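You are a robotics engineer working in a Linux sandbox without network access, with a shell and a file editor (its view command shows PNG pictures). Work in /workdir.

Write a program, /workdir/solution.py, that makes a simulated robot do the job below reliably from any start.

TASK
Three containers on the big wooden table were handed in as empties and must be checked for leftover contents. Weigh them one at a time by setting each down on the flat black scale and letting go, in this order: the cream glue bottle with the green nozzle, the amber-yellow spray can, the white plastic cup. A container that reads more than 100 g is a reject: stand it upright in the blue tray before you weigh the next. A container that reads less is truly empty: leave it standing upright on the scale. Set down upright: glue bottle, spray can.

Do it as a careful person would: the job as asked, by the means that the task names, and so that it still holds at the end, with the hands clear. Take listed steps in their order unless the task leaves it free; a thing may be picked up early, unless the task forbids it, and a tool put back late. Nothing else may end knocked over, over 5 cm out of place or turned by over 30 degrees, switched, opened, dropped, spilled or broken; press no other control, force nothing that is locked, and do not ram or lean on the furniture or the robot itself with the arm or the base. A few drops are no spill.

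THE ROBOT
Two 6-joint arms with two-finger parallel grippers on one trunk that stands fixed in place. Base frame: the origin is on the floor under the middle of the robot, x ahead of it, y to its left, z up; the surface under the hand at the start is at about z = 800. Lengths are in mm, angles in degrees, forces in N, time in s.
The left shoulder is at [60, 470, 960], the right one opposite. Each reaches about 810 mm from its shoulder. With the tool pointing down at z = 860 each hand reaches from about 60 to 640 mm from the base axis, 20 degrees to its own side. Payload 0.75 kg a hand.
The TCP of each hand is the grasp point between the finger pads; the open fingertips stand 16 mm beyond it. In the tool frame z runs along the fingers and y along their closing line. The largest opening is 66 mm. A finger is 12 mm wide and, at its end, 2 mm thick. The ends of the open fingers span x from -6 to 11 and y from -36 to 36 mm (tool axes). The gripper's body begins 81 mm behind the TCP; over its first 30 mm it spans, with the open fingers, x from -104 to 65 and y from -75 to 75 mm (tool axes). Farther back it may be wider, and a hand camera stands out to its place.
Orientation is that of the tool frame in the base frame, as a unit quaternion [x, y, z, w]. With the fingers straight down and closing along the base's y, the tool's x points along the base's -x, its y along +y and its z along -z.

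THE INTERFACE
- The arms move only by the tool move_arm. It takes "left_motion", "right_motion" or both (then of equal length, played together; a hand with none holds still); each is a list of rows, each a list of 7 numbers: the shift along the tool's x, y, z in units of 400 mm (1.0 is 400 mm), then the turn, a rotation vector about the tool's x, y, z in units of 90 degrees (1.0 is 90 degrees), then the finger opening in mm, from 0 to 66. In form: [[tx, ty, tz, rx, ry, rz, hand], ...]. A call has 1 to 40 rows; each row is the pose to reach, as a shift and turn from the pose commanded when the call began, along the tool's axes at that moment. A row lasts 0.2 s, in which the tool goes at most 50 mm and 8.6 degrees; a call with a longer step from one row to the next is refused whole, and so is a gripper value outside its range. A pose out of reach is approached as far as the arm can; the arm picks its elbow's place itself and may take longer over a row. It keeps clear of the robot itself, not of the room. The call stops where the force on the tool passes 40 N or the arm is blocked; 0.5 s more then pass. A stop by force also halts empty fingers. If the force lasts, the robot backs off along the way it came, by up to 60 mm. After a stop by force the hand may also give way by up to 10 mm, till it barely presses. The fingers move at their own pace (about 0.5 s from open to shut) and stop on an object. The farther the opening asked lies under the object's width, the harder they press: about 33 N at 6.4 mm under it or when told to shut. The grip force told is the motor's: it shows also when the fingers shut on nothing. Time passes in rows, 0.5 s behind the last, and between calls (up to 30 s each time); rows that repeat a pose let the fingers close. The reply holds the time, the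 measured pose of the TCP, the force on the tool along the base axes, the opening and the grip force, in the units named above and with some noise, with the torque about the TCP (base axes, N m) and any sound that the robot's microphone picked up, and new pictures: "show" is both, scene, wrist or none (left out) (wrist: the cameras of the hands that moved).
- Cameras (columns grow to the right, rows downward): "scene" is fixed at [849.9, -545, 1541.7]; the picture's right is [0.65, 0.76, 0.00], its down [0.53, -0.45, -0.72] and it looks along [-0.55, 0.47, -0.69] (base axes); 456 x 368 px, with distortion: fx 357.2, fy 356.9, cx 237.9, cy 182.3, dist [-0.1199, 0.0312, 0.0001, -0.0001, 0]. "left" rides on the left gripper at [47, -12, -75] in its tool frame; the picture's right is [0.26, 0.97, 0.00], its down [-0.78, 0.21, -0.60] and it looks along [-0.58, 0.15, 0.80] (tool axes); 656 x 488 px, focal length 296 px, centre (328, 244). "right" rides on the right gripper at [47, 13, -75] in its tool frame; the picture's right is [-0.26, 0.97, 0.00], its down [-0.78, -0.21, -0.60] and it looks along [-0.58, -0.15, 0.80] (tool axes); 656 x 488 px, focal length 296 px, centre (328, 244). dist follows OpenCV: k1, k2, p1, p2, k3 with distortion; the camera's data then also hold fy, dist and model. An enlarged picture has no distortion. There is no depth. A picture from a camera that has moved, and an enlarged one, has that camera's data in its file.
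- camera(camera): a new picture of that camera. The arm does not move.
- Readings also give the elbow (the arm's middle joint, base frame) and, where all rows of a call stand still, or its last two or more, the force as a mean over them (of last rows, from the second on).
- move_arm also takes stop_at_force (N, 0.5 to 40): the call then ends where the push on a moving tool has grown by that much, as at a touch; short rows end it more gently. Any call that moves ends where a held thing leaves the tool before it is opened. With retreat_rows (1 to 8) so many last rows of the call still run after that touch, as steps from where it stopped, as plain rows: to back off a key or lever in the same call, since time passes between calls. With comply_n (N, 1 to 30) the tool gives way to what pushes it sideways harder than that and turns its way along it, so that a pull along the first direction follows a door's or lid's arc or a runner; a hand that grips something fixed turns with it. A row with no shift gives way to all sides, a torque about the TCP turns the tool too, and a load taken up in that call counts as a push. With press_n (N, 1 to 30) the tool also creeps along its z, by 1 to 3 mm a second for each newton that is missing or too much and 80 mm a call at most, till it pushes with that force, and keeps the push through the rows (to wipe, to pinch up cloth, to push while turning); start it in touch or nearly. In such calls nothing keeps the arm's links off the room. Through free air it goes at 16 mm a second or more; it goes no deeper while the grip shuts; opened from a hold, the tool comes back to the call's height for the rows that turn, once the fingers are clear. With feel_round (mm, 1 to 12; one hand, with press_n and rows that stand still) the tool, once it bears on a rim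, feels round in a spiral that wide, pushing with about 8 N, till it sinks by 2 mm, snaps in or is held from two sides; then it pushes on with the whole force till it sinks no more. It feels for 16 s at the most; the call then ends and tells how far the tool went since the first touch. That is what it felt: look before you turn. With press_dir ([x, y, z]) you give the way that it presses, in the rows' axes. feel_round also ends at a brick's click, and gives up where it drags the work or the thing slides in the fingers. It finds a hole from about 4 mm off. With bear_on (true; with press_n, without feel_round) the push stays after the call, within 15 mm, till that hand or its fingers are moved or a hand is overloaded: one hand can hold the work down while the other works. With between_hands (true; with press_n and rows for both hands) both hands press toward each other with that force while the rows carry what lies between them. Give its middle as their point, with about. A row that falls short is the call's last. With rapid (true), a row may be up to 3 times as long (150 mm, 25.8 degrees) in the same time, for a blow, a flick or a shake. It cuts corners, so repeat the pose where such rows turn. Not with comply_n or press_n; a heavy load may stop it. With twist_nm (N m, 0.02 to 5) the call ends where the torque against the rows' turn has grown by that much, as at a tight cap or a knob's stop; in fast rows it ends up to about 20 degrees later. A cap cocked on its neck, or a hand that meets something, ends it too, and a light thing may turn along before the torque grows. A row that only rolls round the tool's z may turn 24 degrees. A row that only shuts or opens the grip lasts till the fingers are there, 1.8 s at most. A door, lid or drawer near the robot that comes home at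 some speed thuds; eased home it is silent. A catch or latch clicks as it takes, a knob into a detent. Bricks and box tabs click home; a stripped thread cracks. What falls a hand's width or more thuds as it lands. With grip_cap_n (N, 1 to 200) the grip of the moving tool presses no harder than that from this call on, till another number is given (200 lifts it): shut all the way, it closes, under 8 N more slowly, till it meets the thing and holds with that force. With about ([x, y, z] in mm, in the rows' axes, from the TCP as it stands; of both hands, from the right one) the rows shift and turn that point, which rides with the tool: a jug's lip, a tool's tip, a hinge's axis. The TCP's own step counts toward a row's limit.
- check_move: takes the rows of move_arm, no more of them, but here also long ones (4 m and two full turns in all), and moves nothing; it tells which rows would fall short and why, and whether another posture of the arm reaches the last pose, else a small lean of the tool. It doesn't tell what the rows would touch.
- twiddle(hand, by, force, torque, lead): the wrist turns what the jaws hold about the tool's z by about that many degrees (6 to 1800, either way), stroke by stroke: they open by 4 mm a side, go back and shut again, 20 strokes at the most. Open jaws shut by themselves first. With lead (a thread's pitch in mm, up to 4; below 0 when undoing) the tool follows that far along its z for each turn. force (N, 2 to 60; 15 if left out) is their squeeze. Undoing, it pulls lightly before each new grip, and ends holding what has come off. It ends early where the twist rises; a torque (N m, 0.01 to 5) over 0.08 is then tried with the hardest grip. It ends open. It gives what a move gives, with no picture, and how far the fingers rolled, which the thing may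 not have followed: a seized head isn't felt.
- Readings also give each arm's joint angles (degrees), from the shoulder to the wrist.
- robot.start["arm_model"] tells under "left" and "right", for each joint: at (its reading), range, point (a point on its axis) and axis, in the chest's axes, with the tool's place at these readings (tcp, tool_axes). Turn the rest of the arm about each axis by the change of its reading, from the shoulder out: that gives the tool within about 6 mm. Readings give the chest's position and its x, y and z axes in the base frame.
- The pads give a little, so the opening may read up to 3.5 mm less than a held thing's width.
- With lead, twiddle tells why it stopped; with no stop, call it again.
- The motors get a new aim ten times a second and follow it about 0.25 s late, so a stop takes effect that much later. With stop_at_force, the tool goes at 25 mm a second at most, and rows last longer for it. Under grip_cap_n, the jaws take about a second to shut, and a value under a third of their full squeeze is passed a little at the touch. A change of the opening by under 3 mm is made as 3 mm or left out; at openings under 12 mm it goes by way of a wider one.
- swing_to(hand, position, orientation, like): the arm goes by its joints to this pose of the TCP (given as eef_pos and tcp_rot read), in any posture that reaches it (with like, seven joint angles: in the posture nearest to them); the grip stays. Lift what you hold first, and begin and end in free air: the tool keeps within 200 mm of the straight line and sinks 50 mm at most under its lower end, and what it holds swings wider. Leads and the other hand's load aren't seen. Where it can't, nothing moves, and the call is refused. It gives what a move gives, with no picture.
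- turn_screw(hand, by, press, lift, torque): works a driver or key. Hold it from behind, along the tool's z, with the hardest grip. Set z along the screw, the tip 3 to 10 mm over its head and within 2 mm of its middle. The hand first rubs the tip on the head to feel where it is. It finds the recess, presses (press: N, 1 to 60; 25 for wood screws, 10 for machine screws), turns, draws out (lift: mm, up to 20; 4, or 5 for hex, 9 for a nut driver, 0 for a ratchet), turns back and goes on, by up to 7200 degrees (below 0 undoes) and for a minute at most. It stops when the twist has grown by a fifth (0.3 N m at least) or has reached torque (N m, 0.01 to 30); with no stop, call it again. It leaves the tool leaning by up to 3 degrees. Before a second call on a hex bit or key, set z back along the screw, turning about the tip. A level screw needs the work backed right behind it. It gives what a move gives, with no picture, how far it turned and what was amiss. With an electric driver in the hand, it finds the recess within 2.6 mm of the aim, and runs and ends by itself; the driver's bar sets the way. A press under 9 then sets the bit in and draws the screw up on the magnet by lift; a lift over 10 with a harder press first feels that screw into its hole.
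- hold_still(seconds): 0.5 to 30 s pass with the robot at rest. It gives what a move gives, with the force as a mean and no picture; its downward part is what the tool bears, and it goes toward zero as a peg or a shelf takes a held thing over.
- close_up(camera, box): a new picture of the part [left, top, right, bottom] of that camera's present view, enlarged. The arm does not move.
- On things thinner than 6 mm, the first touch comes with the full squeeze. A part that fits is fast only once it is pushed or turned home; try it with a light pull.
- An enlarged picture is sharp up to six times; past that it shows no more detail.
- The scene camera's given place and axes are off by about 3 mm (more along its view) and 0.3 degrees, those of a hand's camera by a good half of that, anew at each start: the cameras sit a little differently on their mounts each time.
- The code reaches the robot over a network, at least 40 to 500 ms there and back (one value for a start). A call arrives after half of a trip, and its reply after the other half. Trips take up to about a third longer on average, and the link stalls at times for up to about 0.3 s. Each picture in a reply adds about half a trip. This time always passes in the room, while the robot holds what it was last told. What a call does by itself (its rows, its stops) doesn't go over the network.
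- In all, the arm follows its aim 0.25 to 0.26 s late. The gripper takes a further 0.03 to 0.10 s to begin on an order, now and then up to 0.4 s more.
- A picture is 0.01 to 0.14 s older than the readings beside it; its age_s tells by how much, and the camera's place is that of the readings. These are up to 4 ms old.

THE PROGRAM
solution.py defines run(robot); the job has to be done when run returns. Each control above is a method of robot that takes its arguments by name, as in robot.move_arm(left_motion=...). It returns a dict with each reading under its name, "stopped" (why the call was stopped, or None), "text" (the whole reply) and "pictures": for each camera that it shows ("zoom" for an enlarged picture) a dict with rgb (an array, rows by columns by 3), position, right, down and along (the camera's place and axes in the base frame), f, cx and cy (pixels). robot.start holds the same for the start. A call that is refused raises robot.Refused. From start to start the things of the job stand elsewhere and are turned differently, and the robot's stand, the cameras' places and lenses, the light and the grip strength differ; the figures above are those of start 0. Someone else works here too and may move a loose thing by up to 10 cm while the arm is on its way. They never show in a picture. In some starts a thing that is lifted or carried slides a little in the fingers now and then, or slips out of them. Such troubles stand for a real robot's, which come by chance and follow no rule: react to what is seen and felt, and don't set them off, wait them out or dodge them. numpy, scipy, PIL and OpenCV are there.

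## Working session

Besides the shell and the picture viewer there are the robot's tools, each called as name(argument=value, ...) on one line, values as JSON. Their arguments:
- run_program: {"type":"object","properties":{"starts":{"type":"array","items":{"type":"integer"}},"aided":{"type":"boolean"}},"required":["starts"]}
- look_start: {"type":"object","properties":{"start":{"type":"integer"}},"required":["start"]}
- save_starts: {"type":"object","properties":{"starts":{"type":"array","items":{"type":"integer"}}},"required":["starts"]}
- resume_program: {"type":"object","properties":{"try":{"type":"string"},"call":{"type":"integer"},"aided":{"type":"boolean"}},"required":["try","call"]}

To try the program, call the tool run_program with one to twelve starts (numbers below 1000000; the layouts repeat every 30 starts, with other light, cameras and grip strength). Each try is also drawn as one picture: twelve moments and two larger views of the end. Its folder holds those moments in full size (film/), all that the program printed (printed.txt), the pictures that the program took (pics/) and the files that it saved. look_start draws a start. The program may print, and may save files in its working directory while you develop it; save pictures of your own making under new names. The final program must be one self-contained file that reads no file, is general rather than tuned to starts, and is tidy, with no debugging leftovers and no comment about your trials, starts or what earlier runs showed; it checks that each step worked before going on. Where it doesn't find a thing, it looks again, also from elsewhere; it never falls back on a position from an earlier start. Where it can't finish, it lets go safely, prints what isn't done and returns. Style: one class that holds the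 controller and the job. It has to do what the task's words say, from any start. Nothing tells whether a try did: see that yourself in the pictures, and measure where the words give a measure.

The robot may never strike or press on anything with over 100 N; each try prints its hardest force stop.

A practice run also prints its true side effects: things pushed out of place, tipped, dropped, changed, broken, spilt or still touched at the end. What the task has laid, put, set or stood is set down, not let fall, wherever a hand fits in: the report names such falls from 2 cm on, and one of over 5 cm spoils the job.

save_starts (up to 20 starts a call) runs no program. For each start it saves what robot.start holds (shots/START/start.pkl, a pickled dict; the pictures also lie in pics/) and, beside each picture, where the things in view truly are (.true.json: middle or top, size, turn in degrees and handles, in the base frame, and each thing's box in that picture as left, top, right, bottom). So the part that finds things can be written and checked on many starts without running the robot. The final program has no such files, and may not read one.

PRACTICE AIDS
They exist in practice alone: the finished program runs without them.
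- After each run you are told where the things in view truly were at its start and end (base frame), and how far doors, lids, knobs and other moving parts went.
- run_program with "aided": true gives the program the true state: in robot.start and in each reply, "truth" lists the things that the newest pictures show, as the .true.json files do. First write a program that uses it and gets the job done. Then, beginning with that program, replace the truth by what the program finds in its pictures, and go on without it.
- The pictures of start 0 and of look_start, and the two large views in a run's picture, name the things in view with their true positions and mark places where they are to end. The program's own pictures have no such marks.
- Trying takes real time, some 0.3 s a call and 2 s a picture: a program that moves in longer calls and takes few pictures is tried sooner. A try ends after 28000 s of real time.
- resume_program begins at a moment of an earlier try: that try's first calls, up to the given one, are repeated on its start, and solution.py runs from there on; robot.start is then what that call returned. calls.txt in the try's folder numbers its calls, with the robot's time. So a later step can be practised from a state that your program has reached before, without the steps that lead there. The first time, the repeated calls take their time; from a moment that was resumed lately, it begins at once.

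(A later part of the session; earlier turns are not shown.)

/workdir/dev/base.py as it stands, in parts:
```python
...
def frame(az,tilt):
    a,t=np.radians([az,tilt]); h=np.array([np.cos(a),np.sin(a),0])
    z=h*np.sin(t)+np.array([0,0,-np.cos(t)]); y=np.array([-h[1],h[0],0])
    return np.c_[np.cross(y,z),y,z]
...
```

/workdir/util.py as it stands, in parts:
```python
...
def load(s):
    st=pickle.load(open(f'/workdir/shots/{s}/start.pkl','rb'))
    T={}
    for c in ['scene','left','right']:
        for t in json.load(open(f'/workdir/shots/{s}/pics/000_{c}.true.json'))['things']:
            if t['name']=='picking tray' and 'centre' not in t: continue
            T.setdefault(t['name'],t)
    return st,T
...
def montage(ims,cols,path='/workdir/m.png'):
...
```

run_program(starts=[1,4,8,9,19,27], aided=true)

```text
start 1: the program ran to its end; ended at 25 s after 22 calls; force stops 0; side effects: none; picture: runs/005_start1/film.png
truly, at the start (base frame, mm): glue bottle middle [327.0, 249.0, 902.0], turned 80.0 degrees; parts scale pan top [418.0, 75.0, 818.0], turned -90.0 degrees; picking tray top [350.0, -250.0, 804.0], turned -90.0 degrees; lacquer spray can middle [444.0, 272.0, 888.0], turned -37.0 degrees; mixing cup middle [248.0, 10.0, 840.0], turned -90.0 degrees; lacquer spray can nozzle middle [444.0, 272.0, 985.0], slid to -0.0 (shut 0.0, open 5.0); parts scale tare button middle [314.0, 20.0, 819.0], slid to -0.0 (shut 0.0, open 2.0); picking tray middle [350.0, -250.0, 825.0], turned -90.0 degrees; parts scale middle [400.0, 75.0, 809.0], turned -90.0 degrees; poplar keystone middle [550.0, -150.0, 815.0], turned -85.0 degrees; walnut test board middle [680.0, -160.0, 811.0], turned -87.0 degrees; rough poplar panel middle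 [570.0, -360.0, 809.0], turned -88.0 degrees; sander battery pack middle [734.0, -177.0, 880.0], turned 10.0 degrees
truly, at the end (base frame, mm): glue bottle middle [327.0, 249.0, 902.0], turned 80.0 degrees; parts scale pan top [418.0, 75.0, 818.0], turned -90.0 degrees; picking tray top [350.0, -250.0, 804.0], turned -90.0 degrees; lacquer spray can middle [444.0, 272.0, 888.0], turned -37.0 degrees; mixing cup middle [248.0, 10.0, 840.0], turned -90.0 degrees; lacquer spray can nozzle middle [444.0, 272.0, 985.0], slid to -0.0 (shut 0.0, open 5.0); parts scale tare button middle [314.0, 20.0, 819.0], slid to -0.0 (shut 0.0, open 2.0); parts scale middle [400.0, 75.0, 809.0], turned -90.0 degrees; poplar keystone middle [550.0, -150.0, 815.0], turned -85.0 degrees; picking tray middle [350.0, -250.0, 825.0], turned -90.0 degrees; walnut test board middle [680.0, -160.0, 811.0], turned -87.0 degrees; sander battery pack middle [734.0, -177.0, 880.0], turned 10.0 degrees
truly, parts that move: lacquer spray can nozzle slides from 0 (shut) to 5 (open) mm: -0 at the start, -0 to -0 on the way, -0 at the end; parts scale tare button slides from 0 (shut) to 2 (open) mm: -0 at the start, -0 to -0 on the way, -0 at the end

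start 4: the program ran to its end; ended at 24 s after 22 calls; force stops 0; side effects: none; picture: runs/005_start4/film.png
truly, at the start (base frame, mm): glue bottle middle [316.0, 259.0, 902.0], turned 11.0 degrees; parts scale pan top [468.0, -25.0, 818.0], turned -90.0 degrees; picking tray top [387.0, -465.0, 804.0], turned -84.0 degrees; lacquer spray can middle [496.0, 275.0, 888.0], turned 20.0 degrees; mixing cup middle [298.0, -90.0, 840.0], turned -90.0 degrees; parts scale middle [450.0, -25.0, 809.0], turned -90.0 degrees; parts scale tare button middle [364.0, -80.0, 819.0], slid to -0.0 (shut 0.0, open 2.0); lacquer spray can nozzle middle [496.0, 275.0, 985.0], slid to -0.0 (shut 0.0, open 5.0); picking tray middle [387.0, -465.0, 825.0], turned -84.0 degrees; poplar keystone middle [600.0, -250.0, 815.0], turned -85.0 degrees; rough poplar panel middle [620.0, -460.0, 809.0], turned -88.0 degrees
truly, at the end (base frame, mm): glue bottle middle [316.0, 259.0, 902.0], turned 11.0 degrees; parts scale pan top [468.0, -25.0, 818.0], turned -90.0 degrees; picking tray top [387.0, -465.0, 804.0], turned -84.0 degrees; lacquer spray can middle [496.0, 275.0, 888.0], turned 20.0 degrees; mixing cup middle [298.0, -90.0, 840.0], turned -90.0 degrees; lacquer spray can nozzle middle [496.0, 275.0, 985.0], slid to -0.0 (shut 0.0, open 5.0); parts scale tare button middle [364.0, -80.0, 819.0], slid to -0.0 (shut 0.0, open 2.0); parts scale middle [450.0, -25.0, 809.0], turned -90.0 degrees; poplar keystone middle [600.0, -250.0, 815.0], turned -85.0 degrees; walnut test board middle [730.0, -260.0, 811.0], turned -87.0 degrees
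truly, parts that move: parts scale tare button slides from 0 (shut) to 2 (open) mm: -0 at the start, -0 to -0 on the way, -0 at the end; lacquer spray can nozzle slides from 0 (shut) to 5 (open) mm: -0 at the start, -0 to -0 on the way, -0 at the end

start 8: the program ran to its end; ended at 33 s after 22 calls; force stops 0; side effects: none; picture: runs/005_start8/film.png
truly, at the start (base frame, mm): glue bottle middle [362.0, 210.0, 902.0], turned 27.0 degrees; parts scale pan top [468.0, -25.0, 818.0], turned -90.0 degrees; picking tray top [385.0, -408.0, 804.0], turned -82.0 degrees; lacquer spray can middle [501.0, 203.0, 888.0], turned 102.0 degrees; mixing cup middle [298.0, -90.0, 840.0], turned -90.0 degrees; lacquer spray can nozzle middle [501.0, 203.0, 985.0], slid to -0.0 (shut 0.0, open 5.0); parts scale tare button middle [364.0, -80.0, 819.0], slid to -0.0 (shut 0.0, open 2.0); parts scale middle [450.0, -25.0, 809.0], turned -90.0 degrees; picking tray middle [385.0, -408.0, 825.0], turned -82.0 degrees; poplar keystone middle [600.0, -250.0, 815.0], turned -85.0 degrees
truly, at the end (base frame, mm): glue bottle middle [362.0, 210.0, 902.0], turned 27.0 degrees; parts scale pan top [468.0, -25.0, 818.0], turned -90.0 degrees; picking tray top [385.0, -408.0, 804.0], turned -82.0 degrees; lacquer spray can middle [501.0, 203.0, 888.0], turned 102.0 degrees; mixing cup middle [298.0, -90.0, 840.0], turned -90.0 degrees; parts scale tare button middle [364.0, -80.0, 819.0], slid to -0.0 (shut 0.0, open 2.0); parts scale middle [450.0, -25.0, 809.0], turned -90.0 degrees; lacquer spray can nozzle middle [501.0, 203.0, 985.0], slid to -0.0 (shut 0.0, open 5.0); poplar keystone middle [600.0, -250.0, 815.0], turned -85.0 degrees; picking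 tray middle [385.0, -408.0, 825.0], turned -82.0 degrees
truly, parts that move: lacquer spray can nozzle slides from 0 (shut) to 5 (open) mm: -0 at the start, -0 to -0 on the way, -0 at the end; parts scale tare button slides from 0 (shut) to 2 (open) mm: -0 at the start, -0 to -0 on the way, -0 at the end

start 9: the program ran to its end; ended at 26 s after 22 calls; force stops 0; side effects: none; picture: runs/005_start9/film.png
truly, at the start (base frame, mm): glue bottle middle [365.0, 148.0, 902.0], turned 160.0 degrees; parts scale pan top [468.0, -25.0, 818.0], turned -90.0 degrees; picking tray top [370.0, -354.0, 804.0], turned 90.0 degrees; lacquer spray can middle [470.0, 244.0, 888.0], turned -1.0 degrees; mixing cup middle [298.0, -90.0, 840.0], turned -90.0 degrees; parts scale tare button middle [364.0, -80.0, 819.0], slid to -0.0 (shut 0.0, open 2.0); parts scale middle [450.0, -25.0, 809.0], turned -90.0 degrees; picking tray middle [370.0, -354.0, 825.0], turned 90.0 degrees; poplar keystone middle [600.0, -250.0, 815.0], turned -85.0 degrees
truly, at the end (base frame, mm): glue bottle middle [365.0, 148.0, 902.0], turned 160.0 degrees; parts scale pan top [468.0, -25.0, 818.0], turned -90.0 degrees; picking tray top [370.0, -354.0, 804.0], turned 90.0 degrees; lacquer spray can middle [470.0, 244.0, 888.0], turned -1.0 degrees; mixing cup middle [298.0, -90.0, 840.0], turned -90.0 degrees; parts scale tare button middle [364.0, -80.0, 819.0], slid to -0.0 (shut 0.0, open 2.0); lacquer spray can nozzle middle [470.0, 244.0, 985.0], slid to -0.0 (shut 0.0, open 5.0); parts scale middle [450.0, -25.0, 809.0], turned -90.0 degrees; poplar keystone middle [600.0, -250.0, 815.0], turned -85.0 degrees; picking tray middle [370.0, -354.0,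 825.0], turned 90.0 degrees; walnut test board middle [730.0, -260.0, 811.0], turned -87.0 degrees
truly, parts that move: parts scale tare button slides from 0 (shut) to 2 (open) mm: -0 at the start, -0 to -0 on the way, -0 at the end; lacquer spray can nozzle slides from 0 (shut) to 5 (open) mm: -0 at the start, -0 to -0 on the way, -0 at the end

start 19: the program ran to its end; ended at 30 s after 22 calls; force stops 0; side effects: none; picture: runs/005_start19/film.png
truly, at the start (base frame, mm): glue bottle middle [308.0, 231.0, 902.0], turned -88.0 degrees; parts scale pan top [418.0, 75.0, 818.0], turned -90.0 degrees; picking tray top [335.0, -240.0, 804.0], turned 85.0 degrees; lacquer spray can middle [451.0, 259.0, 888.0], turned 128.0 degrees; mixing cup middle [248.0, 10.0, 840.0], turned -90.0 degrees; lacquer spray can nozzle middle [451.0, 259.0, 985.0], slid to -0.0 (shut 0.0, open 5.0); parts scale tare button middle [314.0, 20.0, 819.0], slid to -0.0 (shut 0.0, open 2.0); parts scale middle [400.0, 75.0, 809.0], turned -90.0 degrees; picking tray middle [335.0, -240.0, 825.0], turned 85.0 degrees; poplar keystone middle [550.0, -150.0, 815.0], turned -85.0 degrees; walnut test board middle [680.0, -160.0, 811.0], turned -87.0 degrees; rough poplar panel middle [570.0, -360.0, 809.0], turned -88.0 degrees; sander battery pack middle [734.0, -177.0, 880.0], turned 10.0 degrees
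truly, at the end (base frame, mm): glue bottle middle [308.0, 231.0, 902.0], turned -88.0 degrees; parts scale pan top [418.0, 75.0, 818.0], turned -90.0 degrees; picking tray top [335.0, -240.0, 804.0], turned 85.0 degrees; lacquer spray can middle [451.0, 259.0, 888.0], turned 128.0 degrees; mixing cup middle [248.0, 10.0, 840.0], turned -90.0 degrees; lacquer spray can nozzle middle [451.0, 259.0, 985.0], slid to -0.0 (shut 0.0, open 5.0); parts scale tare button middle [314.0, 20.0, 819.0], slid to -0.0 (shut 0.0, open 2.0); parts scale middle [400.0, 75.0, 809.0], turned -90.0 degrees; poplar keystone middle [550.0, -150.0, 815.0], turned -85.0 degrees; picking tray middle [335.0, -240.0, 825.0], turned 85.0 degrees; walnut test board middle [680.0, -160.0, 811.0], turned -87.0 degrees
truly, parts that move: lacquer spray can nozzle slides from 0 (shut) to 5 (open) mm: -0 at the start, -0 to -0 on the way, -0 at the end; parts scale tare button slides from 0 (shut) to 2 (open) mm: -0 at the start, -0 to -0 on the way, -0 at the end

start 27: the program ran to its end; ended at 25 s after 22 calls; force stops 0; side effects: none; picture: runs/005_start27/film.png
truly, at the start (base frame, mm): glue bottle middle [477.0, 202.0, 902.0], turned 61.0 degrees; parts scale pan top [518.0, 25.0, 818.0], turned -90.0 degrees; picking tray top [452.0, -325.0, 804.0], turned -93.0 degrees; lacquer spray can middle [534.0, 326.0, 888.0], turned 44.0 degrees; mixing cup middle [348.0, -40.0, 840.0], turned -90.0 degrees; lacquer spray can nozzle middle [534.0, 326.0, 985.0], slid to -0.0 (shut 0.0, open 5.0); parts scale tare button middle [414.0, -30.0, 819.0], slid to -0.0 (shut 0.0, open 2.0); parts scale middle [500.0, 25.0, 809.0], turned -90.0 degrees; picking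 tray middle [452.0, -325.0, 825.0], turned -93.0 degrees
truly, at the end (base frame, mm): glue bottle middle [477.0, 202.0, 902.0], turned 61.0 degrees; parts scale pan top [518.0, 25.0, 818.0], turned -90.0 degrees; picking tray top [452.0, -325.0, 804.0], turned -93.0 degrees; lacquer spray can middle [534.0, 326.0, 888.0], turned 44.0 degrees; mixing cup middle [348.0, -40.0, 840.0], turned -90.0 degrees; parts scale tare button middle [414.0, -30.0, 819.0], slid to -0.0 (shut 0.0, open 2.0); parts scale middle [500.0, 25.0, 809.0], turned -90.0 degrees; lacquer spray can nozzle middle [534.0, 326.0, 985.0], slid to -0.0 (shut 0.0, open 5.0); poplar keystone middle [650.0, -200.0, 815.0], turned -85.0 degrees; picking tray middle [452.0, -325.0, 825.0], turned -93.0 degrees
truly, parts that move: lacquer spray can nozzle slides from 0 (shut) to 5 (open) mm: -0 at the start, -0 to -0 on the way, -0 at the end; parts scale tare button slides from 0 (shut) to 2 (open) mm: -0 at the start, -0 to -0 on the way, -0 at the end
```

```bash
cd /workdir; python3 - <<'E'
import sys,glob; sys.path.insert(0,'/workdir')
from util import *
ims=[]
for s in [1,4,8,9,27]:
    d=pickle.load(open(f'runs/005_start{s}/data.pkl','rb'))
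    H=[x for x in d['D'] if x['cam'] in('left','right')]
    for i in (0,2,4,5,7,8): ims.append(cv2.resize(H[i]['pic']['rgb'],None,fx=.5,fy=.5,interpolation=cv2.INTER_AREA))
montage(ims,6)
E
```

```text
(no output)
```

View /workdir/m.png

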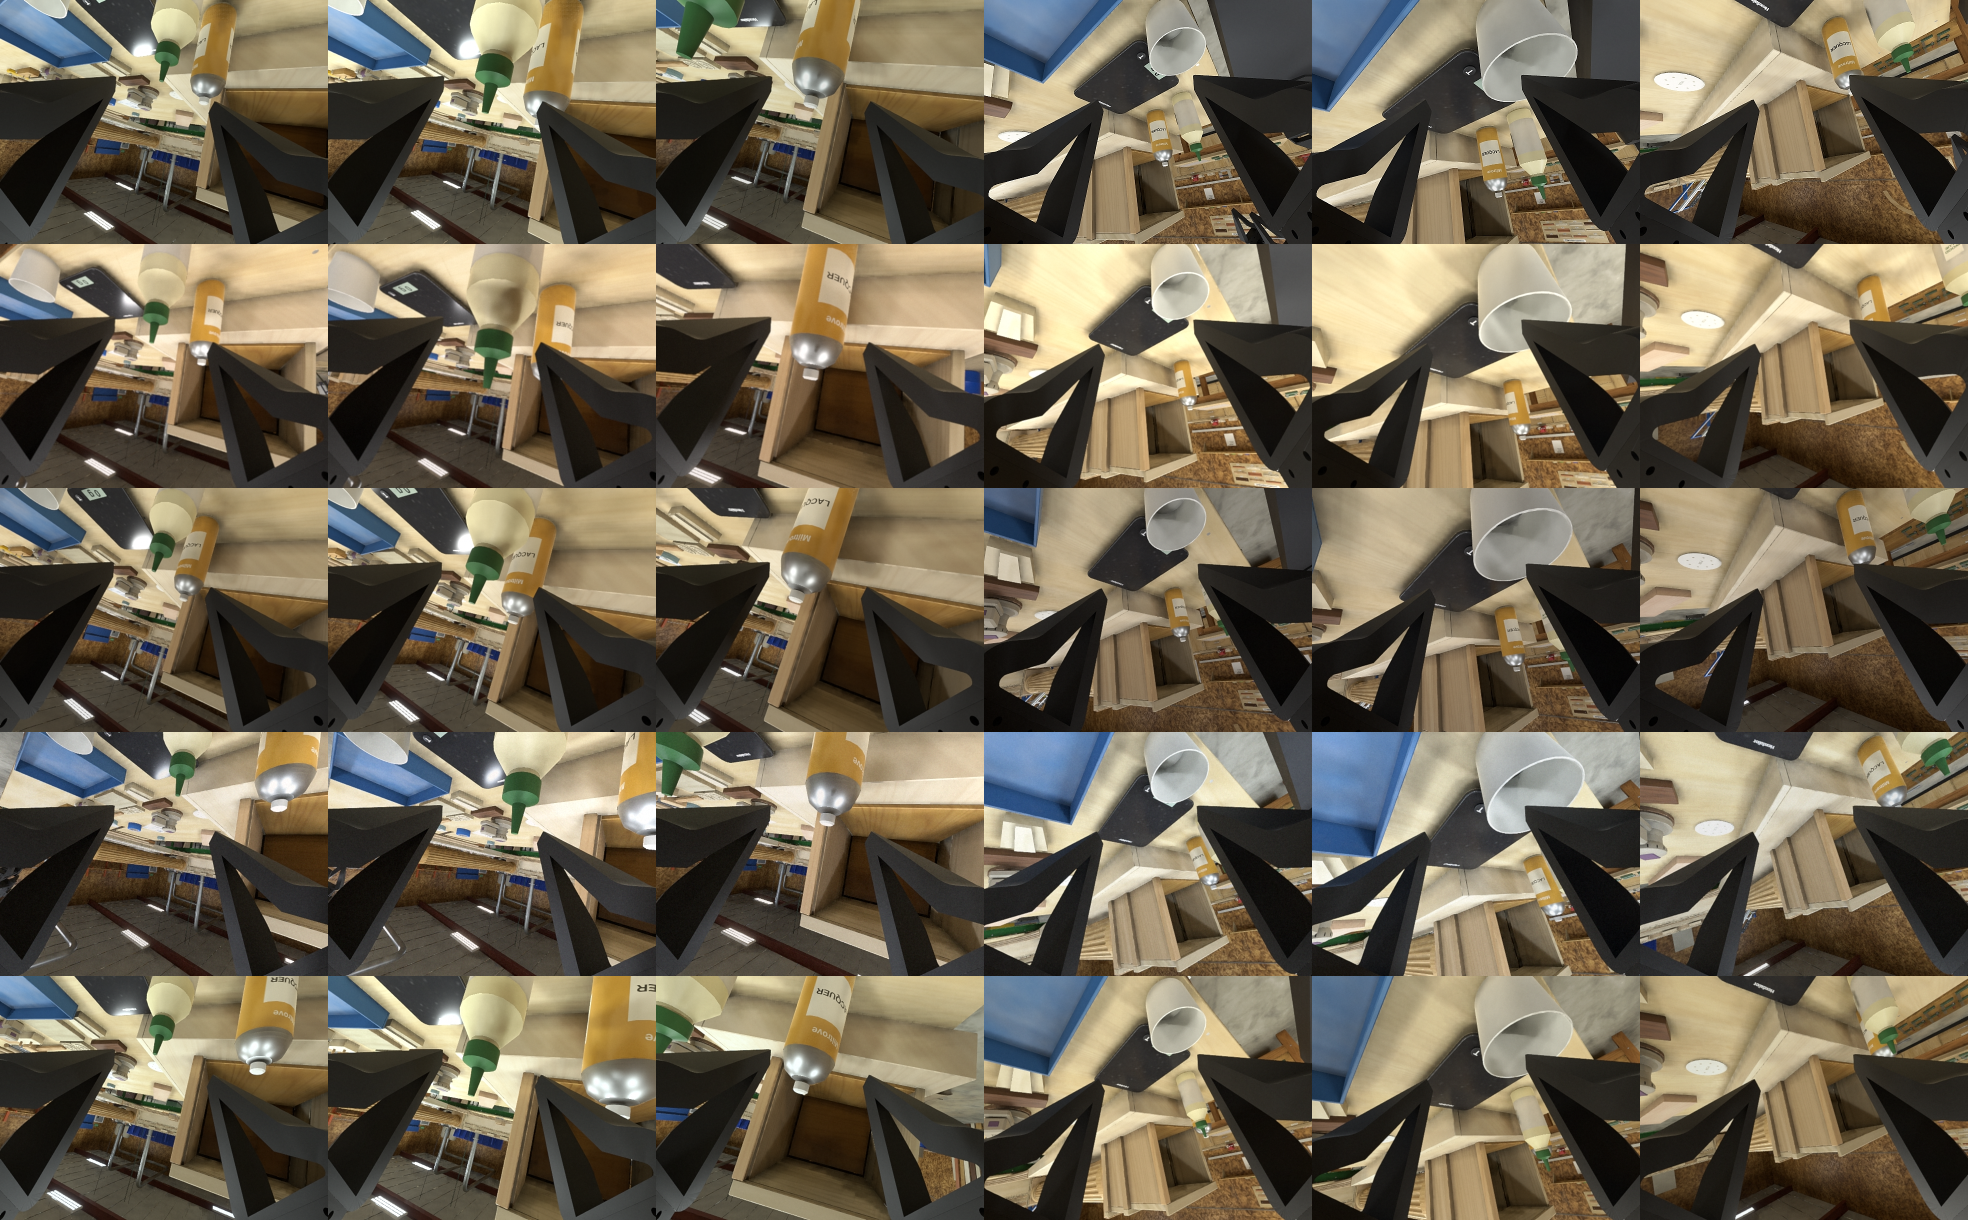

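```bash
cd /workdir; cat > dev/fing.py <<'E'
import sys; sys.path.insert(0,'/workdir')
from util import *
from scipy.ndimage import map_coordinates
np.set_printoptions(precision=2,suppress=True,linewidth=200)
# segments in left-camera pixel coords (pixel centres at +0.5), inside = finger on the given side
SEG={'far_up':((418,235),(440,345)),'far_tip':((423,208),(417,219)),'far_low':((436,206),(520,249)),
     'near_up':((227,187),(180,272)),'near_tip':((230,157),(231,172)),'near_low':((222,153),(130,159))}
o=np.array([47.08,-12.45,-75.1]);r=np.array([.256,.967,0]);d=np.array([-.776,.205,-.596]);a=np.array([-.576,.153,.803])
out={}
for k,(A,B) in SEG.items():
    A=np.array(A,float);B=np.array(B,float);t=(B-A)/np.linalg.norm(B-A);n=np.array([t[1],-t[0]])
    if k in('far_up','near_low'): n=-n if k=='far_up' else -n
    L=[]
    for s in range(40):
        st,T=load(s)
        for c in('left','right'):
            g=st['pictures'][c]['rgb'].max(2).astype(float)
            if c=='right': g=g[:,::-1]
            q=np.linspace(0,1,12);P=A+(B-A)*q[:,None];w=np.arange(-12,12.1,.25)
            S=P[:,None]+w[None,:,None]*n
            v=map_coordinates(g,[S[...,1]-.5,S[...,0]-.5],order=1)
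            G=np.abs(v[:,4:]-v[:,:-4]);i=G.argmax(1);e=w[2:-2][i]
            ok=(np.minimum(v[:,0],v[:,-1])<70)&(np.maximum(v[:,0],v[:,-1])>110)
            if ok.sum()>=10:
                f=np.polyfit(q[ok],e[ok],1)
                if np.abs(np.polyval(f,q[ok])-e[ok]).max()<1: L.append([f[1],f[0]+f[1]])
    L=np.array(L);m=L.mean(0);out[k]=(A+m[0]*n,B+m[1]*n);print(k,len(L),out[k],L.std(0))
ray=lambda p:a+r*(p[0]-328)/295.8+d*(p[1]-244)/295.8
def plane(k,mirror):
    n=np.cross(ray(out[k][0]),ray(out[k][1]));M=np.array([1,-1,1]) if mirror else 1
    return n*M,n@o
for e in('up','low'):
    (n1,c1),(n2,c2)=plane('far_'+e,0),plane('near_'+e,1)
    for z in(16,0,-20,-50): print(e,z,np.linalg.solve([n1,n2,[0,0,1]],[c1,c2,z]))
for k in('far_tip','near_tip'):
    for p in out[k]: v=ray(p);print(k,o+v*(16-o[2])/v[2])
E
python3 dev/fing.py
```

```text
far_up 43 (array([415.9 , 235.42]), array([438.16, 345.37])) [2.94 3.69]
far_tip 73 (array([421.81, 207.35]), array([416.04, 218.48])) [3.2  3.13]
far_low 64 (array([436.47, 205.08]), array([519.88, 249.23])) [3.1  3.96]
near_up 14 (array([227.78, 187.43]), array([182.16, 273.2 ])) [3.22 4.14]
near_tip 49 (array([232.87, 156.81]), array([232.03, 171.93])) [4.1  3.79]
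near_low 5 (array([221.98, 152.7 ]), array([129.99, 158.82])) [2.03 2.9 ]
up 16 [-1.39 32.75 16.  ]
up 0 [-7.02 34.27  0.  ]
up -20 [-14.06  36.17 -20.  ]
up -50 [-24.61  39.02 -50.  ]
low 16 [ 9.17 31.34 16.  ]
low 0 [12.53 37.83  0.  ]
low -20 [ 16.72  45.93 -20.  ]
low -50 [ 23.01  58.09 -50.  ]
far_tip [ 5.66 32.67 16.  ]
far_tip [ 0.93 32.66 16.  ]
near_tip [  7.09 -32.78  16.  ]
near_tip [  1.93 -32.69  16.  ]
```

```bash
cd /workdir; cat > dev/p0.py <<'E'
"""Weigh three containers on the scale and stand the rejects in the blue tray."""

import cv2
import numpy as np
from scipy.sparse import coo_matrix
from scipy.sparse.csgraph import dijkstra
from scipy.spatial.transform import Rotation

UP = np.array([0.0, 0.0, 1.0])
TABLE = 800.0
SHOULDER = {"left": np.array([60.0, 470.0, 960.0]), "right": np.array([60.0, -470.0, 960.0])}
ZONE = ((220.0, 680.0), (-620.0, 520.0))

# Outlines of the round things. A side is (height, radius, weight); an arc is (height, radius,
# bearing from the camera, half span, +1 if the colour ends upward or -1 if downward, weight).
ROUND = {
    "bottle": dict(
        colour="green", mark=168.0,
        sides=[(z, 16.0, 1.0) for z in (162, 165, 168, 171, 174)]
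        + [(z, r, 0.6) for z, r in ((188, 4.7), (193, 4.2), (198, 3.7), (203, 3.2))],
        arcs=[(160, 16.0, 0, 60, -1, 0.8), (175, 16.0, 125, 15, 1, 0.3), (175, 16.0, -125, 15, 1, 0.3)]),
    "can": dict(
        colour="amber", mark=130.0,
        sides=[(z, 32.6, 1.0) for z in range(113, 144, 4)] + [(z, 32.6, 0.5) for z in range(8, 110, 8)],
        arcs=[(145, 32.6, 0, 70, 1, 1.5), (3, 32.6, 0, 60, -1, 0.4)]),
    "cup": dict(
        colour="white", mark=80.0,
        sides=[(z, 35.5 + z * 0.07, 1.0) for z in range(12, 80, 11)],
        arcs=[(80, 41.2, 145, 30, 1, 1.0), (80, 41.2, -145, 30, 1, 1.0), (0, 35.0, 0, 60, -1, 0.6)]),
}
BOXES = {"scale": dict(colour="black", size=(220.0, 170.0, 18.0), turns=45),
         "tray": dict(colour="blue", size=(240.0, 340.0, 50.0), turns=90)}
FINGER_EDGES = [((6.5, 32.7, 16.0), (0.5, 32.7, 16.0), (0, -1, 0.3)),
                ((-2.5, 33.0, 13.0), (-14.1, 36.2, -20.0), (-1, 0, 0)),
                ((10.0, 33.0, 12.0), (16.7, 45.9, -20.0), (1, 0, 0))]


class Job:
    def __init__(self, robot):
        self.robot = robot
        self.now = robot.start
        self.rng = np.random.default_rng(0)
        self.wood = {name: self.wood_colour(pic) for name, pic in robot.start["pictures"].items()}

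    # ------------------------------------------------------------------ pictures

    @staticmethod
    def project(pic, points):
        """Pixel columns and rows of points in the base frame."""
        d = points - pic["position"]
        depth = np.maximum(d @ pic["along"], 1.0)
        x, y = d @ pic["right"] / depth, d @ pic["down"] / depth
        if pic.get("dist") is not None:
            r2 = np.minimum(x * x + y * y, 2.0)
            bend = 1 + pic["dist"][0] * r2 + pic["dist"][1] * r2 * r2
            x, y = x * bend, y * bend
        return pic["cx"] - 0.5 + pic["f"] * x, pic["cy"] - 0.5 + pic.get("fy", pic["f"]) * y

    def sample(self, pic, image, points):
        """The image's values at points given as rows by columns by 3; NaN outside of it."""
        u, v = self.project(pic, points)
        return cv2.remap(image, u.astype(np.float32), v.astype(np.float32), cv2.INTER_LINEAR,
                         borderMode=cv2.BORDER_CONSTANT, borderValue=(np.nan,) * 3)

    def wood_colour(self, pic):
        """The table's colour in this camera, to which all other colours are related."""
        x, y = np.meshgrid(np.arange(300, 700, 8.0), np.arange(-500, 400, 8.0))
        rgb = self.sample(pic, pic["rgb"].astype(np.float32), np.dstack([x, y, np.full_like(x, TABLE)]))
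        rgb = rgb[np.isfinite(rgb).all(axis=2)]
        rgb = rgb[rgb[:, 1] > 0.6 * np.percentile(rgb[:, 1], 90)]
        warmth = (rgb[:, 0] + 6) / (rgb[:, 2] + 6)
        return np.median(rgb[warmth > 0.9 * np.percentile(warmth, 75)], axis=0)

    def colour_map(self, pic, colour):
        """How much each pixel looks like this colour, from 0 to 1."""
        def ramp(value, low, high):
            return np.clip((value - low) / (high - low), 0, 1)

        rgb = cv2.GaussianBlur(pic["rgb"].astype(np.float32), (0, 0), 0.7)
        log = np.log((rgb + 6) / (self.wood[pic["camera"]] + 6)).astype(np.float32)
        red, yellow, light = log[..., 0] - log[..., 1], log[..., 1] - log[..., 2], log[..., 1]
        cool = -(red + yellow)
        blue = ramp(cool, 0.45, 0.7) * ramp(-yellow, 0.2, 0.35)
        if colour == "green":
            out = ramp(-red, 0.12, 0.45) * ramp(yellow, -0.25, -0.1)
        elif colour == "amber":
            out = ramp(yellow, 0.1, 0.5) * ramp(red, -0.05, 0.05) * ramp(light, -1.7, -1.2)
        elif colour == "blue":
            out = blue
        elif colour == "white":
            out = ramp(cool, 0.02, 0.2) * ramp(light, -1.2, -0.7) * (1 - blue)
        elif colour == "black":
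            out = np.maximum(ramp(-light, 0.5, 1.1), 0.7 * ramp(cool, 0.1, 0.25)) * (1 - blue)
        else:
            out = ramp(-light, 0.6, 1.5)
        if "fingers" in pic:
            out[pic["fingers"]] = np.nan
        return out

    @staticmethod
    def outline(name, poses, eye):
        """Points on a thing's outline, outward steps and weights, for many poses at once.

        A pose is x, y, z of the foot, the turn about the vertical, and the lean along x and y."""
        foot = poses[:, None, :3]
        if name in BOXES:
            length, width, height = BOXES[name]["size"]
            run = np.linspace(-0.42, 0.42, 10)
            local = np.array([[(s * 0.5, t), (t, s * 0.5)][k] for k in (0, 1) for s in (1, -1) for t in run])
            normal = np.trunc(2 * local)
            turn = np.exp(1j * poses[:, 3:4])
            at = (local[:, 0] * length + 1j * local[:, 1] * width) * turn
            out = (normal[:, 0] + 1j * normal[:, 1]) * turn
            out = np.dstack([out.real, out.imag, np.zeros(out.shape)])
            points = foot + np.dstack([at.real, at.imag, np.zeros(at.shape)])
            points[..., 2] += np.where(((eye - points) * out).sum(axis=2) > 0, 1.0, height)
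            return points, out, np.ones(len(local)), np.full(len(local), 50.0)

        model = ROUND[name]
        rows = [(z, r, s * 90.0, 0, w) for z, r, w in model["sides"] for s in (1, -1)]
        rows += [(z, r, mid + a, way, w) for z, r, mid, half, way, w in model["arcs"]
                 for a in np.linspace(-half, half, 1 + half // 8)]
        z, radius, bearing, way, weight = np.array(rows).T
        to_eye = eye - poses[:, :3]
        far = np.maximum(np.hypot(to_eye[:, :1], to_eye[:, 1:2]), radius + 1)
        angle = np.arctan2(to_eye[:, 1:2], to_eye[:, :1]) + bearing / 90 * np.arccos(radius / far) ** (
            np.abs(bearing) <= 90) * (np.pi / 2) ** (np.abs(bearing) > 90)
        radial = np.dstack([np.cos(angle), np.sin(angle), np.zeros(angle.shape)])
        local = radial * radius[:, None] + (z - model["mark"])[:, None] * UP
        lean = poses[:, None, 4:6]
        leant = np.dstack([local[..., :2] + local[..., 2:] * lean,
                           local[..., 2] - (local[..., :2] * lean).sum(axis=2)])
        points = foot + leant + model["mark"] * UP
        across = np.cross(np.cross(UP, radial), points - eye)
        across *= (np.sign(across[..., 2]) * way / (np.linalg.norm(across, axis=2) + 1e-9))[..., None]
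        return points, np.where(way[:, None] == 0, radial, across), weight, radius

    def contrast(self, pic, image, outline, reach):
        """For each outline: how far the colour lies inside and not outside, and how much is in view."""
        points, out, weight, room = outline
        total, seen = 0, 0
        for step in (reach, reach / 3):
            inside = self.sample(pic, image, points - out * np.minimum(step, room)[:, None])
            gain = inside - self.sample(pic, image, points + out * step)
            total = total + np.nan_to_num(gain) @ weight
            seen = seen + np.isfinite(gain) @ weight
        return total / (2 * weight.sum()), seen / (2 * weight.sum())

    def climb(self, score, start, spread, coarse, fine):
        """Cross-entropy search for the best score near start, on an ever finer scale."""
        mean, cov = np.array(start, float), np.diag(np.square(spread))
        for reach in np.geomspace(coarse, fine, 12):
            tries = self.rng.multivariate_normal(mean, cov, 240, method="eigh")
            best = tries[np.argsort(-score(tries, reach))[:24]]
            cov = 0.8 * (best - mean).T @ (best - mean) / len(best) + 0.2 * cov
            mean = best.mean(axis=0)
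        return mean

    def fit(self, pic, name, centre, span, rise=0.0, lean=0.0):
        """Pose and quality of the best match whose foot lies within span (x, y) and rise of centre."""
        model = ROUND.get(name) or BOXES[name]
        image = self.colour_map(pic, model["colour"])
        pixel = np.linalg.norm(pic["position"] - centre) / pic["f"]
        step = 16.0 if name in BOXES else 7.0 if max(span) > 50 else 4.0
        turns = np.radians(np.arange(-model["turns"], model["turns"], 7.5)) if name in BOXES else [0.0]

        def line(middle, half):
            return middle + step * np.arange(-(half // step), half // step + 1)

        def score(poses, reach):
            return self.contrast(pic, image, self.outline(name, poses, pic["position"]), reach)[0]

        grid = np.stack(np.meshgrid(line(centre[0], span[0]), line(centre[1], span[1]), line(centre[2], rise),
                                    turns, [0.0], [0.0]), axis=-1).reshape(-1, 6)
        scores = np.concatenate([score(part, 1.3 * step) for part in np.array_split(grid, 1 + len(grid) // 4000)])
        spread = [step / 2, step / 2, step / 2 * (rise > 0), 0.07 * (name in BOXES), lean, lean]
        fine = max(2.5 * pixel, 4.0 if name in BOXES else 1.0)
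        found = []
        for _ in range(3):
            seed = grid[np.argmax(scores)]
            scores[np.linalg.norm(grid[:, :3] - seed[:3], axis=1) < 3 * step] = -1
            pose = self.climb(score, seed, spread, 1.3 * step, fine)
            total, seen = self.contrast(pic, image, self.outline(name, pose[None], pic["position"]), 2 * fine)
            found.append((total[0] / max(seen[0], 0.6), pose))
        quality, pose = max(found, key=lambda item: item[0])
        return pose, quality
E
cat > dev/t1.py <<'E'
import sys,time,types; sys.path.insert(0,'/workdir'); sys.path.insert(0,'/workdir/dev')
from util import *
import p0 as S
np.set_printoptions(precision=1,suppress=True,linewidth=200)
N={'bottle':'glue bottle','can':'lacquer spray can','cup':'mixing cup','scale':'parts scale','tray':'picking tray'}
for s in range(40):
    st,T=load(s); j=S.Job(types.SimpleNamespace(start=st)); p=dict(st['pictures']['scene'],camera='scene'); o=f'{s:2d}'; t=time.time()
    for n,k in N.items():
        pose,q=j.fit(p,n,np.array([450,-50,800.]),(230,570))
        e=pose[:2]-T[k]['centre'][:2]
        o+=f' {n} {np.linalg.norm(e):4.0f} q{q:.2f}'+(f' {(np.degrees(pose[3])-T[k]["yaw"])%180-90:+.0f}' if n in S.BOXES else '')
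    print(o,f'{time.time()-t:.1f}s')
E
python3 dev/t1.py
```

```text
 0 bottle    7 q0.89 can    9 q0.51 cup    7 q0.62 scale    8 q0.61 -0 tray    4 q0.86 -1 1.3s
 1 bottle    1 q0.86 can  409 q0.01 cup    2 q0.67 scale    4 q0.66 -0 tray    1 q0.81 +0 1.3s
 2 bottle    6 q0.87 can    6 q0.41 cup    6 q0.83 scale    7 q0.61 -2 tray    6 q0.81 +0 1.3s
 3 bottle    6 q0.88 can    4 q0.22 cup   10 q0.77 scale    5 q0.76 -1 tray    9 q0.87 +0 1.2s
 4 bottle   11 q0.79 can    9 q0.42 cup  386 q0.51 scale    5 q0.62 +0 tray    5 q0.83 -0 1.3s
 5 bottle    5 q0.66 can    6 q0.53 cup    6 q0.50 scale   10 q0.63 +3 tray    3 q0.92 -1 1.2s
 6 bottle    2 q0.89 can    6 q0.33 cup    4 q0.66 scale    5 q0.57 -0 tray    1 q0.83 -0 1.3s
 7 bottle    6 q0.92 can    3 q0.45 cup    7 q0.69 scale    4 q0.52 -2 tray    2 q0.95 +0 1.3s
 8 bottle    8 q0.89 can    5 q0.38 cup    4 q0.76 scale    8 q0.61 -1 tray    0 q0.97 +0 1.2s
 9 bottle   14 q0.71 can    8 q0.39 cup   16 q0.66 scale   13 q0.46 -7 tray   20 q0.77 -0 1.3s
10 bottle    2 q0.87 can    4 q0.42 cup    6 q0.68 scale    2 q0.62 -0 tray    1 q0.83 +0 1.3s
11 bottle   11 q0.91 can    3 q0.36 cup    7 q0.76 scale    2 q0.70 -2 tray    4 q0.96 -0 1.2s
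12 bottle    3 q0.85 can    5 q0.47 cup    2 q0.69 scale    6 q0.61 +0 tray    2 q0.80 -0 1.3s
13 bottle    4 q0.89 can    4 q0.51 cup    7 q0.56 scale    1 q0.51 -3 tray    2 q0.97 +0 1.3s
14 bottle    7 q0.83 can    3 q0.41 cup    8 q0.58 scale   12 q0.58 -0 tray    6 q0.97 +1 1.2s
15 bottle    5 q0.84 can   35 q0.25 cup    6 q0.76 scale    6 q0.69 -0 tray    8 q0.80 +0 1.3s
16 bottle    3 q0.87 can    6 q0.36 cup    2 q0.80 scale    5 q0.69 -1 tray    4 q0.93 +1 1.3s
17 bottle   25 q0.81 can   19 q0.48 cup   20 q0.69 scale   13 q0.65 -2 tray    9 q0.82 +0 1.3s
18 bottle    8 q0.80 can    6 q0.29 cup    1 q0.63 scale    6 q0.70 -2 tray    5 q0.96 -0 1.3s
19 bottle    3 q0.87 can   68 q0.23 cup    3 q0.72 scale   10 q0.59 -0 tray    6 q0.75 +1 1.3s
20 bottle    7 q0.83 can    3 q0.35 cup    9 q0.68 scale    6 q0.56 -4 tray   12 q0.77 +0 1.3s
21 bottle   13 q0.87 can    9 q0.38 cup    6 q0.66 scale    7 q0.75 -1 tray    4 q0.97 -0 1.2s
22 bottle    6 q0.83 can    4 q0.14 cup  195 q0.58 scale    6 q0.79 -2 tray   11 q0.78 +0 1.2s
23 bottle    8 q0.88 can    5 q0.40 cup    9 q0.85 scale    9 q0.62 -2 tray    8 q0.81 +0 1.3s
24 bottle    2 q0.84 can    4 q0.17 cup    7 q0.55 scale    7 q0.70 -1 tray    7 q0.72 -0 1.3s
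25 bottle   13 q0.92 can    6 q0.33 cup   14 q0.74 scale    7 q0.73 -1 tray    8 q0.82 +1 1.3s
26 bottle    4 q0.91 can    6 q0.56 cup    4 q0.77 scale    7 q0.44 +1 tray    1 q0.87 +1 1.3s
27 bottle    4 q0.84 can    8 q0.23 cup    4 q0.82 scale    3 q0.57 -0 tray    2 q0.93 +0 1.3s
28 bottle    5 q0.82 can    3 q0.50 cup   22 q0.48 scale    7 q0.51 -1 tray    2 q0.87 +1 1.3s
29 bottle    9 q0.70 can   10 q0.42 cup   26 q0.55 scale    5 q0.65 -0 tray    9 q0.77 -0 1.3s
30 bottle    4 q0.86 can    4 q0.47 cup   11 q0.56 scale    3 q0.60 -1 tray    2 q0.85 +0 1.3s
31 bottle    5 q0.78 can    7 q0.33 cup    7 q0.71 scale   10 q0.48 +0 tray    4 q0.91 -0 1.3s
32 bottle    6 q0.84 can    1 q0.30 cup    5 q0.73 scale    1 q0.72 -0 tray    7 q0.70 +0 1.2s
33 bottle   11 q0.87 can    8 q0.39 cup    9 q0.79 scale    9 q0.70 -3 tray    5 q1.00 +1 1.3s
34 bottle    2 q0.88 can    2 q0.27 cup  225 q0.63 scale    6 q0.52 -1 tray    4 q0.65 +0 1.3s
35 bottle    8 q0.80 can    3 q0.42 cup    6 q0.67 scale    8 q0.57 -1 tray    5 q0.94 +0 1.3s
36 bottle    3 q0.83 can    3 q0.36 cup    7 q0.62 scale    3 q0.41 +2 tray    2 q0.78 -0 1.4s
37 bottle    2 q0.88 can    1 q0.45 cup   12 q0.58 scale    4 q0.55 -3 tray    1 q0.95 +1 1.4s
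38 bottle    9 q0.88 can    9 q0.50 cup    8 q0.65 scale   16 q0.58 +1 tray    5 q0.89 +0 1.4s
39 bottle    9 q0.81 can   12 q0.41 cup    8 q0.81 scale    2 q0.59 -0 tray    5 q0.83 +0 1.3s
```

```bash
cd /workdir; python3 - <<'E'
import re
s=open('dev/p0.py').read()
a=s.index("        angle = np.arctan2(to_eye[:, 1:2]"); b=s.index("        radial = np.dstack")
s=s[:a]+"""        bearing = np.radians(bearing)
        angle = np.arctan2(to_eye[:, 1:2], to_eye[:, :1]) + bearing - np.sin(bearing) * np.arcsin(radius / far)
"""+s[b:]
open('dev/p0.py','w').write(s)
E
cat > dev/t2.py <<'E'
import sys,time,types; sys.path.insert(0,'/workdir'); sys.path.insert(0,'/workdir/dev')
from util import *
import p0 as S
ims=[]
for s in [1,4,22,34,15,19]:
    st,T=load(s); j=S.Job(types.SimpleNamespace(start=st)); p=dict(st['pictures']['scene'],camera='scene')
    im=p['rgb'].copy()
    for n in ['can','cup']:
        pose,q=j.fit(p,n,np.array([450,-50,800.]),(230,570))
        P=j.outline(n,pose[None],p['position'])[0][0]
        for u,v in zip(*j.project(p,P)): im[int(np.clip(round(v),0,367)),int(np.clip(round(u),0,455))]=(255,0,0)
    m=np.dstack([j.colour_map(p,c) for c in('amber','green','white')])
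    ims+= [im,(m*255).astype(np.uint8)]
montage(ims,4)
E
python3 dev/t2.py
```

```text
(no output)
```

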